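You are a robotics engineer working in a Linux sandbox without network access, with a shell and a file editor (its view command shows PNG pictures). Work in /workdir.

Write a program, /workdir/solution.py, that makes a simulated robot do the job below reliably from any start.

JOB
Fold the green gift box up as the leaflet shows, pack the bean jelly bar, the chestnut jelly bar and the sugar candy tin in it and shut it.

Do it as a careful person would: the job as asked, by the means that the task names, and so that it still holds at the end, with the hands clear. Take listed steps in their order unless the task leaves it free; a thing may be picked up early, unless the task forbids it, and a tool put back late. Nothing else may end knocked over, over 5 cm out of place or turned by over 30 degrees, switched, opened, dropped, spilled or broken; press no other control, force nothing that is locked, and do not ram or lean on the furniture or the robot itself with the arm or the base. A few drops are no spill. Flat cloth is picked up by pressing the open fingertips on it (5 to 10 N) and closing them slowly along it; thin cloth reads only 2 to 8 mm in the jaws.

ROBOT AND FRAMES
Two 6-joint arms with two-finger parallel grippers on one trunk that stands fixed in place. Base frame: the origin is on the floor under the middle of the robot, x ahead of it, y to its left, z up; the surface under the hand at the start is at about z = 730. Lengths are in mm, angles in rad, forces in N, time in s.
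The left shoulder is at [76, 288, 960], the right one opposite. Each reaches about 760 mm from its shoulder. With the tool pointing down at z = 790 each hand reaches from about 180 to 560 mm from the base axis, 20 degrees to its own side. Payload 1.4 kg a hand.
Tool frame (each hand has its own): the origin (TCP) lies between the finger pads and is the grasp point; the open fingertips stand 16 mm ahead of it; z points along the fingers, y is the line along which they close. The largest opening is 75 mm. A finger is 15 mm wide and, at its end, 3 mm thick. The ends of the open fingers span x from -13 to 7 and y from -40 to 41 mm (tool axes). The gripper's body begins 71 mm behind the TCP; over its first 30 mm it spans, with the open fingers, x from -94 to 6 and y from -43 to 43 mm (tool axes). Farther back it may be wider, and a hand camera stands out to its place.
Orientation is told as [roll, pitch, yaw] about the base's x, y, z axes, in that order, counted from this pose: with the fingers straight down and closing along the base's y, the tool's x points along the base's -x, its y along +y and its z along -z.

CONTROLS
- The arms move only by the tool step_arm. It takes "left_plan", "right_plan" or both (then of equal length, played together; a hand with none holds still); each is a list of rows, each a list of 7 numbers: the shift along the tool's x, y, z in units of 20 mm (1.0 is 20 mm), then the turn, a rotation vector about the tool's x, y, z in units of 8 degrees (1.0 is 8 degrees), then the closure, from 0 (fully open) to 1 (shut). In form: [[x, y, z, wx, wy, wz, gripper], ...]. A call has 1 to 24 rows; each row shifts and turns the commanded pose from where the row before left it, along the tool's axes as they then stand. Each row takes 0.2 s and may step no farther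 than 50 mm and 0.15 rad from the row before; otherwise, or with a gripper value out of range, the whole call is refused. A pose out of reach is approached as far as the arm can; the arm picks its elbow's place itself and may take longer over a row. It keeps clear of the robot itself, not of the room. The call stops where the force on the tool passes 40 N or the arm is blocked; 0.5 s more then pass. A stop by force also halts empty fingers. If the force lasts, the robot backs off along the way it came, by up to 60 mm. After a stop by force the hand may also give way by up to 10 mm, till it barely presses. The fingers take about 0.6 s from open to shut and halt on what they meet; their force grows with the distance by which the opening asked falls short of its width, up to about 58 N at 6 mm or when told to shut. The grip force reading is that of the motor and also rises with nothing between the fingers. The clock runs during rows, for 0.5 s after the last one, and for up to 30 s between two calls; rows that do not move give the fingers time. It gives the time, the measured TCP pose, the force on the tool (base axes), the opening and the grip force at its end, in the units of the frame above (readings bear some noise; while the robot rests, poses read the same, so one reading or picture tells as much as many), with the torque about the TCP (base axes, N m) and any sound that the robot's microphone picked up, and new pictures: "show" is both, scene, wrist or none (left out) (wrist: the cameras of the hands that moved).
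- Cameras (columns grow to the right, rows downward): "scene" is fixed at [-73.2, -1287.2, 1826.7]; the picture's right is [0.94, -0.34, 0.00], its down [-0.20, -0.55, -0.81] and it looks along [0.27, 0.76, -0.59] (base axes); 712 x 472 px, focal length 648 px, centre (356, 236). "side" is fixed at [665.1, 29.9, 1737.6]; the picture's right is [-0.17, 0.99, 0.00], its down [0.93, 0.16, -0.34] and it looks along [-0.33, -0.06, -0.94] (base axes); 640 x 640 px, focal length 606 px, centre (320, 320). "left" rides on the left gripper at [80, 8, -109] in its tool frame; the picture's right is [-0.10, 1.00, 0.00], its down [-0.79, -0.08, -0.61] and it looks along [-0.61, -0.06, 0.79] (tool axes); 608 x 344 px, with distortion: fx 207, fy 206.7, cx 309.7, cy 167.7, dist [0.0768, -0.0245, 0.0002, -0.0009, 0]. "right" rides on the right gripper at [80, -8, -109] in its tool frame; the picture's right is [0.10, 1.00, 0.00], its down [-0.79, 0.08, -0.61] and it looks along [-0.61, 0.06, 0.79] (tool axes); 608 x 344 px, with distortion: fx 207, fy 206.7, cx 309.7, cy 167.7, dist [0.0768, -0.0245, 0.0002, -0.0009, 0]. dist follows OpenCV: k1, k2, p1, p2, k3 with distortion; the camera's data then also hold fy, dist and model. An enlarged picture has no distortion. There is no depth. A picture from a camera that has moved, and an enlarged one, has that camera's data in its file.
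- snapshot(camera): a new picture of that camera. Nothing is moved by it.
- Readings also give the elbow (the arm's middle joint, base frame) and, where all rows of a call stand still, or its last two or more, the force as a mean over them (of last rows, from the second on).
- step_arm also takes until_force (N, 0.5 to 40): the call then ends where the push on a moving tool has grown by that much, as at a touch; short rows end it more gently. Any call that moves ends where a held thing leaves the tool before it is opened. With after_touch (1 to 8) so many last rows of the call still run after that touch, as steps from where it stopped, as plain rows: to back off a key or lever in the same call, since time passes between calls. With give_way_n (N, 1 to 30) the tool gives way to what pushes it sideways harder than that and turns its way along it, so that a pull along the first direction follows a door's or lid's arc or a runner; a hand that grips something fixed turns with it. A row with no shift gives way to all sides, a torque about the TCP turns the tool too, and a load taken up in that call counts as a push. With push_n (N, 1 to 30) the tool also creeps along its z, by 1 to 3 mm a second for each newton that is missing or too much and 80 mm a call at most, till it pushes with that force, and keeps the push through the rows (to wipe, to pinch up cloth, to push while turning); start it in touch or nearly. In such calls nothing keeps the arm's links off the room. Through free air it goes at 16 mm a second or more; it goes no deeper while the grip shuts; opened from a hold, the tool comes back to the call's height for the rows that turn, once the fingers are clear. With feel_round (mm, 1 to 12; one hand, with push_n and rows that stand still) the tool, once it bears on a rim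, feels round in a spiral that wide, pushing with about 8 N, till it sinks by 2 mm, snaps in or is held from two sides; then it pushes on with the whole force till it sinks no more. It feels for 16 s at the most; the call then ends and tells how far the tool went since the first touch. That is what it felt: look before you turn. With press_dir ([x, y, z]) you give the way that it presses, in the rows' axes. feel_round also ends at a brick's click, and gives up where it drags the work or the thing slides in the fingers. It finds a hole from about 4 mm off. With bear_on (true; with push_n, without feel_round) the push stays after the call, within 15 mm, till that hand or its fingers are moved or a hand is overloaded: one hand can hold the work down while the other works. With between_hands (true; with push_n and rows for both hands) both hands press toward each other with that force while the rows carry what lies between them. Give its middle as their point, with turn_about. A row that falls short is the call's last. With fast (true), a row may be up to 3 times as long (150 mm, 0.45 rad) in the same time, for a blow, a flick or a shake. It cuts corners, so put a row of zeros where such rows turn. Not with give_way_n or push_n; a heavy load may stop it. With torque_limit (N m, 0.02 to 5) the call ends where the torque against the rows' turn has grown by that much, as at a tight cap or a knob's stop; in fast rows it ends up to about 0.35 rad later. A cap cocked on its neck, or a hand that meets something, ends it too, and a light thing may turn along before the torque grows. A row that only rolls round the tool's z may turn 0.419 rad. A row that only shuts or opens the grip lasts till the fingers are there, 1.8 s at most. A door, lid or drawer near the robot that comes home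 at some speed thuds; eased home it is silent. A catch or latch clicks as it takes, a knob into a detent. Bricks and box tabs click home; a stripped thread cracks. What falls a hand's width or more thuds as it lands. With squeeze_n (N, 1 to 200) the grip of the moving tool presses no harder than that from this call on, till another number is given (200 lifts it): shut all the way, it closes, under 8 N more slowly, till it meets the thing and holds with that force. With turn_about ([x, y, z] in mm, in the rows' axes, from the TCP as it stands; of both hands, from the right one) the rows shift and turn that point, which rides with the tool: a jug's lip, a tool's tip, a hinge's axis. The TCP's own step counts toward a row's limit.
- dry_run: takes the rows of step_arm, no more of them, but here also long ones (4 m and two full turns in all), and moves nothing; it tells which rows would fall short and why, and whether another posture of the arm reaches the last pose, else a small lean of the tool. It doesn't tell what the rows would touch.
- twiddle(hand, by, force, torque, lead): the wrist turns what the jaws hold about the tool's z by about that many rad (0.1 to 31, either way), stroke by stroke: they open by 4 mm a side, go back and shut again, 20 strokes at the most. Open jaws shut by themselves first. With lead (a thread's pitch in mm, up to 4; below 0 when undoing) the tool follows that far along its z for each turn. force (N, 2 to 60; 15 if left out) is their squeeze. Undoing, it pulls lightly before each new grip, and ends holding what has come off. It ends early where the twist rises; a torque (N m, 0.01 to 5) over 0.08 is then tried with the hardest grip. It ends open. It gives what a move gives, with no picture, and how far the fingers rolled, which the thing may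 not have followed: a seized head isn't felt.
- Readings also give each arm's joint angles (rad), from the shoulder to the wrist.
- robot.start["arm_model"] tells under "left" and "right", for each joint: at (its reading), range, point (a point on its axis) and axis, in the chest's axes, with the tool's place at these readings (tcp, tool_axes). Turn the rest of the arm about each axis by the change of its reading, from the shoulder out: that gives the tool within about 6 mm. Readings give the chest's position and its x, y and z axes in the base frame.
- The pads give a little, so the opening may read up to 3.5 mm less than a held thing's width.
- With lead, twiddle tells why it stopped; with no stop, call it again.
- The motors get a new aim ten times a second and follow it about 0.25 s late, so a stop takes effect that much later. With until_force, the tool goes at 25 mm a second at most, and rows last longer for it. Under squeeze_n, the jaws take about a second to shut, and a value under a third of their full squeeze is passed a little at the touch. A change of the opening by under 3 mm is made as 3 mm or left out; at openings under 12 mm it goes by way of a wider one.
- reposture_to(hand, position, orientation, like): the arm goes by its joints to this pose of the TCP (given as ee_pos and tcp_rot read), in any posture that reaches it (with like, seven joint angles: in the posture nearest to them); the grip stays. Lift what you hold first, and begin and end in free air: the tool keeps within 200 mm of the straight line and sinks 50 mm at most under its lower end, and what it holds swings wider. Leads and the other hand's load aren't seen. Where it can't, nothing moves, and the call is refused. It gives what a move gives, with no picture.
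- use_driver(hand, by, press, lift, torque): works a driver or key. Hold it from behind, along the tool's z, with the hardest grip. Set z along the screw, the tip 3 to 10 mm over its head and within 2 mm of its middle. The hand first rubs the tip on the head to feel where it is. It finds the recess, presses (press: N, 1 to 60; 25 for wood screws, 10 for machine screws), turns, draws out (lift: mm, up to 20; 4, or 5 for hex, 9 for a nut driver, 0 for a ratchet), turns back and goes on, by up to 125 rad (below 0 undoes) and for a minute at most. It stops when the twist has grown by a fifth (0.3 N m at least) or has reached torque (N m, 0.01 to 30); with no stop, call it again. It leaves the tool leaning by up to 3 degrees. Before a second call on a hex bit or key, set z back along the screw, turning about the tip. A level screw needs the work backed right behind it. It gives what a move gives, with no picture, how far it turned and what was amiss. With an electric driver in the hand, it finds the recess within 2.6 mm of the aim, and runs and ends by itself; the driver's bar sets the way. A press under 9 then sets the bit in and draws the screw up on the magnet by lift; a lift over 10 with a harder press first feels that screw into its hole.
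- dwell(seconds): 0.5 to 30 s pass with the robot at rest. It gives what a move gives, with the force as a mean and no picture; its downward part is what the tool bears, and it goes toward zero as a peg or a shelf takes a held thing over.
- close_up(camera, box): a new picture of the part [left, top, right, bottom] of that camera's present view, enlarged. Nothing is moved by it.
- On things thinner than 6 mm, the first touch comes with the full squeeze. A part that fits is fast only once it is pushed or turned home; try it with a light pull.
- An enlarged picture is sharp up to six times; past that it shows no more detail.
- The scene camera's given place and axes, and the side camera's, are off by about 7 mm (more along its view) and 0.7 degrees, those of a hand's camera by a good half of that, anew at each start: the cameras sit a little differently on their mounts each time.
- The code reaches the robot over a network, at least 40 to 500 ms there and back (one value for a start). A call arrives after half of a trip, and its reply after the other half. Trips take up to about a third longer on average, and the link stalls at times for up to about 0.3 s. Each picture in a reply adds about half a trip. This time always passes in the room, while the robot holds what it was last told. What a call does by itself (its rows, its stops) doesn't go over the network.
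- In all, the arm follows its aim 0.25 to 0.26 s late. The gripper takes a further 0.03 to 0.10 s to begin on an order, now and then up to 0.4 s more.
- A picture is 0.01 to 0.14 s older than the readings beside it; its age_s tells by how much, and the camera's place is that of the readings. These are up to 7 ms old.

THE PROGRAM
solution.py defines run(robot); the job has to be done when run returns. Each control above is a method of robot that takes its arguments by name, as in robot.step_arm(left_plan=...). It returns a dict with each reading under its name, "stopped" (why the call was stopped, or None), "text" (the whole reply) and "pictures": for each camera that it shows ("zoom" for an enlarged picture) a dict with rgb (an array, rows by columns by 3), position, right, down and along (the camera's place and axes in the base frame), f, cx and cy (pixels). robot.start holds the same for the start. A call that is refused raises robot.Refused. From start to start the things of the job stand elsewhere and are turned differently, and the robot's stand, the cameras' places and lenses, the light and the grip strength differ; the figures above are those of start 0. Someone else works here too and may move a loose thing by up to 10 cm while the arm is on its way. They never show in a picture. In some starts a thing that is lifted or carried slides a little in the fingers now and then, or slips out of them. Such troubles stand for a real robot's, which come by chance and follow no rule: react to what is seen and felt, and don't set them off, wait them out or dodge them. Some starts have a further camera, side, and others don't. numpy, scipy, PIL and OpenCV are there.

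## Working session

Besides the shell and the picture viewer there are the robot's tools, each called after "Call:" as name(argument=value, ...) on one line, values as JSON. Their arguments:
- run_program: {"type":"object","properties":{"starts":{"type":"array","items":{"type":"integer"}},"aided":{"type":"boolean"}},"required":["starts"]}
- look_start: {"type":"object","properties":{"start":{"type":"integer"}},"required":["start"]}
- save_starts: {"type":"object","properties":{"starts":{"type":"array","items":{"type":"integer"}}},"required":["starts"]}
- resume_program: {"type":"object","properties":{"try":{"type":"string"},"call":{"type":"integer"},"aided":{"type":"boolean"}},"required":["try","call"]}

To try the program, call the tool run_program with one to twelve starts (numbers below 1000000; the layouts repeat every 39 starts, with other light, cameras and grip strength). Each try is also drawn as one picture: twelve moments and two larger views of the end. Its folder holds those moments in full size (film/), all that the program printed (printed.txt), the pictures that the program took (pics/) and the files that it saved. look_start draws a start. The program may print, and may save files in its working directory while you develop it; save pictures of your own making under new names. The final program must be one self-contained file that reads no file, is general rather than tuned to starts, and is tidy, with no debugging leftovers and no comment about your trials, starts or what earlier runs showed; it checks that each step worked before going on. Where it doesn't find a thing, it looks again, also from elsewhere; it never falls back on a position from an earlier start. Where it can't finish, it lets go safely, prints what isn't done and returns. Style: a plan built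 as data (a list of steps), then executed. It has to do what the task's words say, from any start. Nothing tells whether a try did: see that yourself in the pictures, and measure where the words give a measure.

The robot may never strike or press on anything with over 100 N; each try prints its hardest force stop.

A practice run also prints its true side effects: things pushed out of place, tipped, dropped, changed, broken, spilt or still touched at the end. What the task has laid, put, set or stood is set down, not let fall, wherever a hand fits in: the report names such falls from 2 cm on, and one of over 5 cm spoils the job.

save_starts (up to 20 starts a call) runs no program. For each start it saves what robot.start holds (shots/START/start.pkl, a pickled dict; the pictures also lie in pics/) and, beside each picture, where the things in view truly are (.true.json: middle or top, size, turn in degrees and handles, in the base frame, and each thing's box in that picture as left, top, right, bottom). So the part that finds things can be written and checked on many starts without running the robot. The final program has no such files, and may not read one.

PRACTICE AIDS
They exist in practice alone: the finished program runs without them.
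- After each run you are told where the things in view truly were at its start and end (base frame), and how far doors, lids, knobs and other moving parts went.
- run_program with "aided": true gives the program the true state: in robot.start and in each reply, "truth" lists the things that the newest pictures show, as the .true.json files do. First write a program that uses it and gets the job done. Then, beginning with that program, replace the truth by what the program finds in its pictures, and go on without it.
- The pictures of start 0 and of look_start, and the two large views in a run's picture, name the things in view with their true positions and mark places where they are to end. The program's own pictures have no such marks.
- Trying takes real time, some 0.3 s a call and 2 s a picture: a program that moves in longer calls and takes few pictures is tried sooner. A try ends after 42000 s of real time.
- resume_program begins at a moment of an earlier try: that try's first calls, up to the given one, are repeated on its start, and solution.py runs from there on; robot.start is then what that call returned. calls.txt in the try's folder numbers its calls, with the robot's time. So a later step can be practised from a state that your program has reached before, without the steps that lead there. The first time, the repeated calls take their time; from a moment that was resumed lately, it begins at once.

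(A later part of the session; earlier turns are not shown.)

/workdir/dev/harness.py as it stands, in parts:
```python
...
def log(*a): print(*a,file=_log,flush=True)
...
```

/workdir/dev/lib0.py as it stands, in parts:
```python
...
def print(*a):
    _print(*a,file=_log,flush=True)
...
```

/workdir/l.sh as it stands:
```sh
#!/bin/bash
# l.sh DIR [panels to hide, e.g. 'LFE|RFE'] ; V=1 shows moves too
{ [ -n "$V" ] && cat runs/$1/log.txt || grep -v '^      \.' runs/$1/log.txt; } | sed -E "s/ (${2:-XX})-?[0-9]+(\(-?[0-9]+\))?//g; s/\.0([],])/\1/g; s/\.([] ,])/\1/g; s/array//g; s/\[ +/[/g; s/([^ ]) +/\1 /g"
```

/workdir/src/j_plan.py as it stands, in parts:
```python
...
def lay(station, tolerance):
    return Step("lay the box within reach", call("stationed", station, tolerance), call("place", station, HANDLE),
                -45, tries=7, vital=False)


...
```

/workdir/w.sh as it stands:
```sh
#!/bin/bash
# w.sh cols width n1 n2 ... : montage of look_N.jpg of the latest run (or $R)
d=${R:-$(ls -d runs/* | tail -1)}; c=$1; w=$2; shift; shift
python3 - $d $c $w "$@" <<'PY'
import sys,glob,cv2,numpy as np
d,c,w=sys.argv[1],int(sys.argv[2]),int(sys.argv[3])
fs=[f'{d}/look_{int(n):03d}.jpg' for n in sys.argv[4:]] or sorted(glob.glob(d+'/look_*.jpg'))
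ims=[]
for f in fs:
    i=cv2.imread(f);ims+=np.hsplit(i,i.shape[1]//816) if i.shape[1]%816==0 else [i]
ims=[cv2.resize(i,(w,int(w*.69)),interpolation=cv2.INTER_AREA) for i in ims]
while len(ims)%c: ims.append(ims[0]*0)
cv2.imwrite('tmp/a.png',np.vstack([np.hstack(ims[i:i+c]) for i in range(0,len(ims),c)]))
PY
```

```bash
cd /workdir && cat > s.py <<'E'
#!/usr/bin/env python3
# s.py DIR [from call] [to call]: compact log; one line per step, only angles that changed or disagree anew
import sys,re
lo,hi=(list(map(int,sys.argv[2:]))+[0,9999][len(sys.argv)-2:])[:2]
prev={};out=[];n=0
for l in open(f'/workdir/runs/{sys.argv[1]}/log.txt'):
    l=l.rstrip()
    if l.startswith('      .'): continue
    l=re.sub(r'\.0?([], )])',r'\1',l.replace('array',''));l=re.sub(r' +',' ',l).replace('[ ','[').replace('([','[').replace('])',']').strip()
    if l.startswith('>'):
        n=int(re.search(r'@(\d+)',l)[1]);l='\n'+re.sub(r' t\d+$','',l[2:]).replace(' the','').replace(' box within reach','').replace('move sweets out of way','aside')
    elif l.startswith('look'):
        t=l.split();keep=[]
        for w in t[1:]:
            m=re.fullmatch(r'([A-Z]+)(-?\d+)(?:\((-?\d+)\))?',w)
            if m:
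                v=(int(m[2]),int(m[3] or m[2]));p=prev.get(m[1],(0,0))
                if max(abs(v[0]-p[0]),abs(v[1]-p[1]))<4: continue
                prev[m[1]]=v
            keep.append(w)
        l=' |'+re.sub(r' d\[.*?\]-?[01] t0','',' '.join(keep))
    else: l=' '+re.sub(r'out of reach, approached as far as the arm can: |; the commanded pose is now the measured one','',l)[:150]
    if lo<=n<=hi: out.append(l)
print(sys.argv[1],''.join(out))
E
chmod +x s.py; for s in 13 18 16; do ./s.py 070_start$s; done
```

```text
070_start13 
find box @0 table 194 -246 leaflet ([588, 416], 8) box [372 135] -26 stations [[386, 76], [418, 92], [418, 92]] [[380, 411], [313, 319], [449, -86]]
aside @26 sweet 29 sugar [449 -83] 106 bench [-161.3 -164.8] ([-1.3, 4 ], -66, 0, 739) sweet 36 sugar [522 -199] 121 bench [-232.9 -281.5] ([0.7, 4.1], -65, 0, 739)
lay @36 |43 558/7 [382 82] -63
lay @43 |50 563/5 [386 78] -69
lay @50 |57 563/6 [386 78] -71
lay @57 |64 563/6 [386 78] -71
lay @64 |71 564/4 [386 78] -71
lay @71 |78 563/4 [386 77] -72
lay @78 |85 560/6 [387 77] -72
loosen left side @85 |94 601/10 [388 78] -72 LS12
loosen right side @94 |103 571/9 [387 78] -72 RS14
fold left side @103 |125 553/9 [388 79] -72 LS83
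fold right side @125 |150 520/53 [389 79] -72 RS86 RFE-1(-10) RBE-2(-10)
fold left front ear @150 |160 549/67 [388 79] -72 LS78 LFE88 RBE-6(-10)
fold right front ear @160 |170 618/34 [389 79] -72 RS82 RFE85
fold left back ear @170 |180 604/40 [389 78] -72 LS74 LBE72(87)
fold right back ear @180 |190 627/37 [389 78] -72 RBE85
loosen front wall @190 |203 592/52 [389 76] -73 FW10 RS86 RBE82(74)
fold left side @203 |212 608/43 [389 76] -73 LS84 RBE78(74)
fold left side @212 |221 608/42 [389 77] -73
roll front wall in @221 !! 238 heard: click, click |250 347/57 [424 86] -73 FW91 WT43(93) IW42(86) LS89 RFE85(90) RBE73
lay @250 |260 404/70 [387 77] -76 RS91
roll front wall in @260 |284 381/22 [391 76] -76 WT80(95) IW80(84)
lay @284 |294 374/65 [417 91] -103
loosen left lid wing @294 |303 413/63 [419 91] -104 FW87 LW15
loosen right lid wing @303 |316 410/62 [418 91] -103 RW13
fold left lid wing @316 |332 411/67 [419 91] -103 LW92
fold right lid wing @332 |350 411/72 [418 92] -103 LBE77(87) RW52
fold right lid wing @350 |364 387/79 [418 92] -103 LBE81(87) RW93
loosen back wall @364 |377 395/81 [418 92] -103 WT80(90) IW79(89) LID5 LBE85
fold lid flap @377 |389 346/80 [417 93] -103 FLAP74(70)
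fold back wall @389 |402 279/98 [417 94] -102 BW11(1) LID12(25)
fold back wall @402 |415 256/95 [417 97] -102
fold back wall @415 |428 261/78 [418 97] -102 LID18(30)
fold back wall @428 |441 273/63 [417 97] -102 LID22(31) FAILED fold the back wall END @441 t1136 zoom 443 [422, 92, 731], 257, 0) FW89 WT90 IW89 LFE90 RFE90 RS89 BW2 LBE87 LW91 LID31 FLAP70
070_start18 
find box @0 table 350 -246 leaflet ([740, 428], 0) box [523 159] -45 stations [[409.3, 76 ], [418, 92], [418, 92]] [[510, 440], [411, 6]]
find bean jelly bar @26
aside @29 HALT 31 the sugar candy tin is not where it was
find sugar candy tin @33
aside @35 sweet 38 sugar [395 -63] 77 bench [-247.2 -66.7] ([1.5, 2.4], -49, 0, 739) sweet 45 sugar [519 -207] 16 bench [-262 -256.2] ([2.9, 0.8], 58, 0, 739)
lay @45 |53 524/12 [478 120] -45
lay @53 |60 549/6 [470 108] -47
lay @60 |67 569/9 [424 76] -69
lay @67 |74 554/11 [419 75] -71
lay @74 |81 566/8 [417 76] -72
lay @81 |88 583/10 [417 75] -73
lay @88 |95 574/10 [416 75] -73
loosen left side @95 |104 577/13 [417 76] -73 LS11
fold left side @104 |127 556/14 [417 77] -72 LS84
fold right side @127 |152 498/53 [419 76] -72 RS87 RFE3(-13) RBE6(-13)
fold left front ear @152 |162 509/69 [419 76] -72 LS79 LFE88
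fold right front ear @162 |172 549/40 [419 77] -72 RS82 RFE88
fold left back ear @172 |182 535/45 [419 75] -72 LS75 LBE72(87)
fold right back ear @182 |192 568/43 [419 76] -72 RBE85
loosen front wall @192 |205 535/67 [420 74] -73 FW12 RS87 RBE84(59)
fold left side @205 |214 531/72 [420 76] -72 LS85
roll front wall in @214 !! 220 stopped in row 23 (left hand): the held thing left the tool !! 240 heard: click, click |251 380/66 [464 92] -72 FW89 WT49(80) IW49(99) LS89
lay @251 |261 384/99 [412 78] -75
roll front wall in @261 |285 349/73 [443 85] -75 WT49(91) IW49(88)
lay @285 |295 375/98 [411 77] -75
roll front wall in @295 |319 353/71 [444 84] -75
lay @319 |329 371/90 [412 77] -75
roll front wall in @329 |353 379/66 [450 84] -75
lay @353 |363 391/104 [411 78] -75 FAILED roll the front wall in END @363 t950 zoom 365 [410, 76, 732], -76, 0) RFE90 IW87 WT92 FW89 RS90 LFE90 RBE59 LS90 LBE87
070_start16 
find box @0 table 134 -298 leaflet ([460, 380], -4) box [311 27] -18 stations [[372.9, -37.8], [418, 92], [383, 77]] [[227, 302], [387, 357], [339, -217]]
aside @26 sweet 29 sugar [341 -217] 15 bench [-222.8 -105.5] ([-9.4, 0.7], -1, 0, 739) sweet 36 sugar [545 -259] 118 bench [-198.2 -312.8] ([-7.9, 0.9], 27, 0, 739)
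lay @36 |43 531/9 [360 -35] -60
lay @43 |50 535/6 [366 -37] -67
lay @50 |57 533/9 [372 -39] -71 LW-4(0)
lay @57 |64 533/9 [373 -39] -72
lay @64 |71 532/10 [373 -39] -72
lay @71 |78 531/11 [373 -39] -72
lay @78 |85 529/14 [372 -39] -72
loosen left side @85 |94 535/13 [373 -38] -72 LS10 LW-4
loosen right side @94 |103 537/13 [374 -38] -72 LS12(16) RS14
fold left side @103 |127 521/20 [375 -36] -72 LS84
fold right side @127 |144 517/30 [376 -36] -72 RS53
fold right side @144 |169 475/63 [377 -36] -71 RS87 RFE-1(-10) RBE-1(-10)
fold left front ear @169 |179 505/77 [377 -36] -71 LS77 LFE87
fold right front ear @179 |189 615/49 [377 -35] -71 RS82 RFE84 RBE-10
fold left back ear @189 |199 623/52 [377 -35] -71 LBE86
fold right back ear @199 |209 573/55 [377 -35] -71 RBE86
loosen front wall @209 |222 576/52 [377 -35] -72 FW9 RS87 RW4
fold left side @222 |231 588/43 [377 -35] -72 LS84
fold left side @231 |241 592/40 [377 -35] -72
roll front wall in @241 !! 247 stopped in row 22 (left hand): the held thing left the tool !! 261 heard: click, click |273 403/68 [379 -33] -70 FW83(89) WT49(91) IW49(88) LS89 RS91 RFE84(90)
roll front wall in @273 |297 392/75 [383 -33] -70
aside @297 sweet 300 sugar [543 -260] 120 bench [71.5 -268.3] ([-9.9, -0.1], 29, 0, 739) sweet 307 sugar [569 -259] 124 bench [96.4 -276.7] ([-9.7, 0.7], 33, 0, 739)
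roll front wall in @307 |331 381/81 [425 -16] -69 FW90
lay @331 |341 431/62 [375 -36] -75
roll front wall in @341 |365 351/72 [417 -21] -75
lay @365 |375 437/53 [374 -37] -75 FAILED roll the front wall in END @375 t1001 zoom 377 [386, -38, 732], -76, 0) LFE90 LS89 RBE88 RS90 LBE87 FW89 WT92 RFE90 IW87
```

```bash
cd /workdir && cat > m.sh <<'E'
#!/bin/bash
# m.sh DIR from to [l|r] : move lines
V=1 ./l.sh $1 | awk -v a=$2 -v b=$3 '($1=="."||$1=="!!"||$1=="zoom") && $2>=a && $2<=b' | { if [ -n "$4" ]; then o=$([ $4 = l ] && echo r || echo l); sed -E "s/(\| )?$o at [^|]*//"; else cat; fi; } | sed -E 's/^ +\. //; s/-0([] ])/0\1/g' | grep -v '^[0-9]* *$' | cut -c1-170
E
chmod +x m.sh; ./m.sh 070_start13 43 57; echo; ./m.sh 070_start13 229 246; echo; ./m.sh 070_start7 245 260;  echo; ./m.sh 070_start13 332 350 l; echo; ./m.sh 070_start16 127 144 r; R=runs/070_start13 ./w.sh 2 700 203 250 402
```

```text
   !! 238 heard: click, click

   !! 257 heard: click, click
```

View /workdir/tmp/a.png

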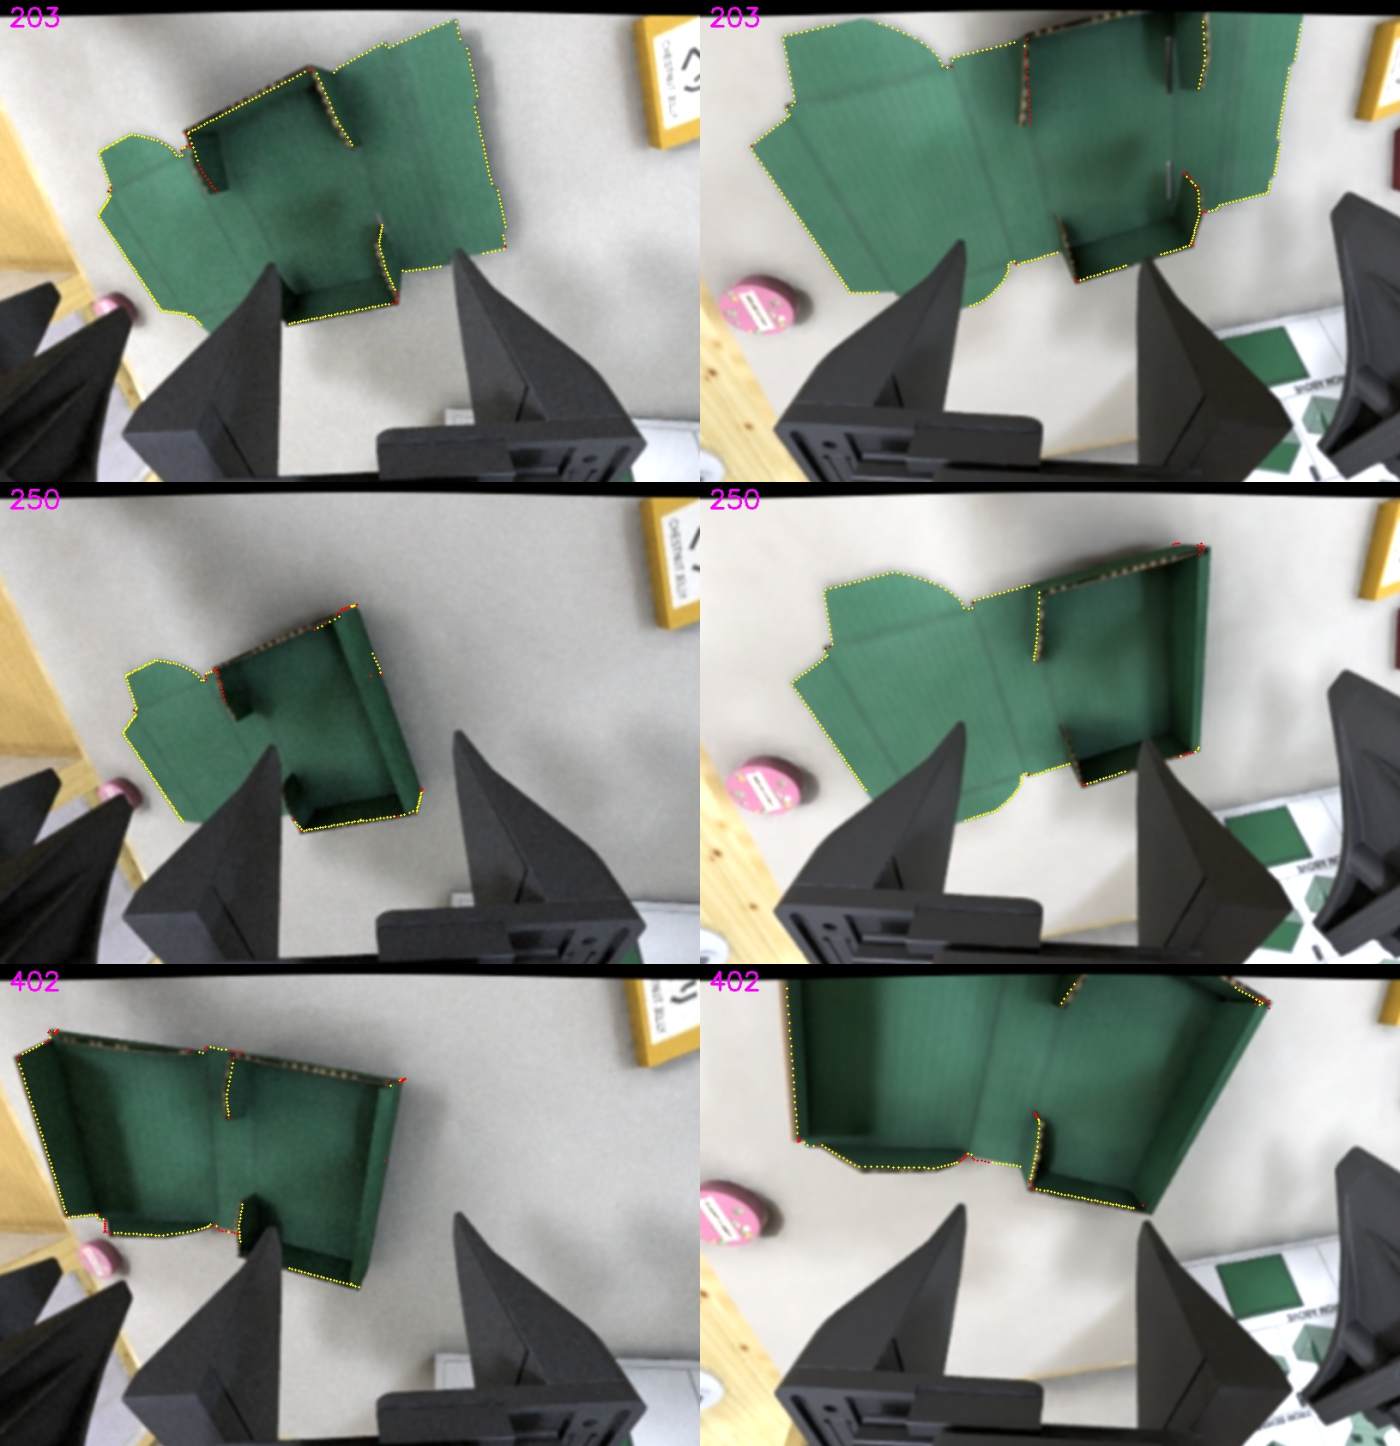

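```bash
cd /workdir && cat > m.sh <<'E'
#!/bin/bash
# m.sh DIR from to [l|r] : move lines
awk -v a=$2 -v b=$3 '($1=="."||$1=="!!"||$1=="zoom") && $2>=a && $2<=b' runs/$1/log.txt | { if [ -n "$4" ]; then o=$([ $4 = l ] && echo r || echo l); sed -E "s/(\| )?$o at [^|]*\|?//"; else cat; fi; } | sed -E 's/^ +\. //; s/\.([] ])/\1/g; s/-0([] ])/0\1/g; s/\[ +/[/g; s/ +/ /g' | grep -v '^[0-9]* *$' | cut -c1-170
E
./m.sh 070_start13 43 57; echo; ./m.sh 070_start13 229 246; echo; ./m.sh 070_start7 245 260;  echo; ./m.sh 070_start13 332 350 l; echo; ./m.sh 070_start16 127 144 r
```

```text
45 l at [-134 -2 4] aim [-130 0 3] f[0 0 -5] F[-1 -1 9] g0 | r at [113 -66 3] aim [110 -60 3] f[0 0 -5] F[0 1 7] g0
46 l at [-128 18 3] aim [-119 30 3] f[1 2 -5] F[-3 -3 7] g0 | r at [108 -79 4] aim [102 -82 3] f[-1 -2 -5] F[2 2 6] g0
47 l at [-118 28 12] aim [-119 30 12] f[0 0 0] F[0 0 0] g0 | r at [103 -81 11] aim [102 -82 12] f[0 0 0] F[0 1 0] g0
52 l at [-135 -23 3] aim [-130 -20 3] f[0 0 -5] F[-2 -2 8] g0 | r at [113 -66 3] aim [110 -60 3] f[0 0 -5] F[1 -1 7] g0
53 l at [-136 -18 3] aim [-129 -6 3] f[0 2 -5] F[-2 -4 8] g0 | r at [111 -70 4] aim [105 -73 3] f[-1 -2 -5] F[3 4 5] g0
54 l at [-128 -7 12] aim [-129 -6 12] f[0 0 0] F[0 0 0] g0 | r at [107 -73 11] aim [105 -73 12] f[0 0 0] F[1 0 -1] g0

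230 l at [-50 -1 10] aim [-50 0 9] f[0 0 0] F[0 -1 1] g11
231 l at [-52 45 11] aim [-53 45 12] f[0 0 0] F[2 1 -1] g9
233 l at [-52 45 11] aim [-53 45 12] f[0 0 0] F[0 0 0] g9
234 r at [-35 -73 18] aim [-52 -62 46] f[0 0 -13] F[-1 -1 14] g0
235 l at [-52 45 8] aim [-53 45 12] f[0 0 -10] F[1 1 10] g9
236 l at [-38 45 14] aim [-40 45 12] f[0 0 0] F[0 -1 0] g25
237 r at [-53 -59 54] aim [-52 -62 50] f[0 0 0] F[0 2 -1] g0
 !! 238 heard: click, click
238 l at [-52 43 11] aim [-53 45 12] f[0 0 0] F[1 1 0] g9
239 r at [-37 -74 20] aim [-52 -62 46] f[0 0 -13] F[-3 0 11] g0
240 l at [-53 43 8] aim [-53 45 12] f[0 0 -10] F[1 1 10] g9
241 l at [-38 45 14] aim [-40 45 12] f[0 0 0] F[-1 -1 0] g25
242 l at [-38 45 60] aim [-40 45 60] f[0 0 0] F[1 2 -1] g25 | r at [-53 -60 63] aim [-52 -62 60] f[0 0 0] F[-1 0 -1] g0
245 l at [-52 -31 41] aim [-51 -30 45] f[0 0 -22] F[2 0 23] g0

246 l at [-48 0 6] aim [-50 0 9] f[0 0 0] F[0 0 -1] g11
247 l at [-52 46 8] aim [-53 45 12] f[0 0 0] F[0 0 0] g8
249 l at [-52 47 8] aim [-53 45 12] f[0 0 0] F[0 -1 0] g8
250 r at [-36 -70 21] aim [-52 -62 46] f[0 0 -13] F[-1 -1 15] g0
251 l at [-54 47 3] aim [-53 45 12] f[0 0 -10] F[1 1 10] g8
252 l at [-37 48 9] aim [-40 45 12] f[0 0 0] F[-1 -1 1] g25
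253 r at [-53 -62 51] aim [-52 -62 50] f[0 0 0] F[-1 2 2] g0
254 l at [-51 45 8] aim [-53 45 12] f[0 0 0] F[-1 0 0] g9
255 r at [-39 -69 22] aim [-52 -62 46] f[0 0 -13] F[-3 -1 15] g0
256 l at [-52 46 5] aim [-53 45 12] f[0 0 -10] F[0 1 9] g9
 !! 257 heard: click, click
257 l at [-36 48 11] aim [-40 45 12] f[0 0 0] F[-1 1 1] g25
258 l at [-37 47 56] aim [-40 45 60] f[0 0 0] F[0 0 -1] g25 | r at [-52 -62 60] aim [-52 -62 60] f[0 0 0] F[1 0 -1] g0

335 l at [155 -120 3] aim [156 -114 4] f[0 0 -2] F[0 -2 4] g63 
336 l at [155 -108 7] aim [156 -102 6] f[0 3 1] F[-2 -6 2] g63 
337 l at [155 -108 8] aim [156 -102 7] f[0 3 1] F[-2 -5 1] g63 
338 l at [155 -107 8] aim [156 -102 7] f[0 3 2] F[-1 -6 3] g63 
339 l at [155 -107 9] aim [156 -101 8] f[0 4 2] F[-2 -5 1] g63 
340 l at [155 -105 14] aim [156 -94 15] f[0 3 2] F[-1 -6 0] g63 
341 l at [155 -103 17] aim [156 -91 17] f[0 4 2] F[-1 -8 0] g63 
342 l at [155 -99 22] aim [156 -88 19] f[0 5 2] F[-1 -8 2] g64 
343 l at [172 -25 51] aim [156 -84 21] f[0 7 2] F[0 1 -1] g63 
344 l at [151 -51 7] aim [156 -60 12] f[0 2 -5] F[1 0 2] g63 
346 l at [157 -95 48] aim [156 -96 48] f[0 0 0] F[0 1 -1] g63 

130 r at [26 -134 4] aim [25 -127 4] f[0 0 -2] F[0 -3 6] g63 
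131 r at [26 -119 9] aim [25 -114 10] f[0 3 1] F[1 -4 -1] g63 
132 r at [26 -116 16] aim [25 -107 19] f[0 2 1] F[0 -4 -2] g63 
133 r at [26 -115 18] aim [25 -102 22] f[0 3 1] F[0 -5 -1] g63 
134 r at [26 -113 21] aim [25 -100 24] f[0 3 1] F[0 -5 -2] g63 
135 r at [27 -110 24] aim [25 -97 25] f[0 4 2] F[0 -6 -1] g63 
136 r at [27 -101 29] aim [25 -93 27] f[0 5 2] F[2 -9 4] g63 
137 r at [21 -47 44] aim [25 -87 29] f[0 6 1] F[-1 1 -2] g63 
138 r at [27 -46 17] aim [25 -58 18] f[0 2 -4] F[0 -4 1] g63 
140 r at [24 -101 57] aim [25 -102 56] f[0 0 0] F[0 1 -1] g63 
```

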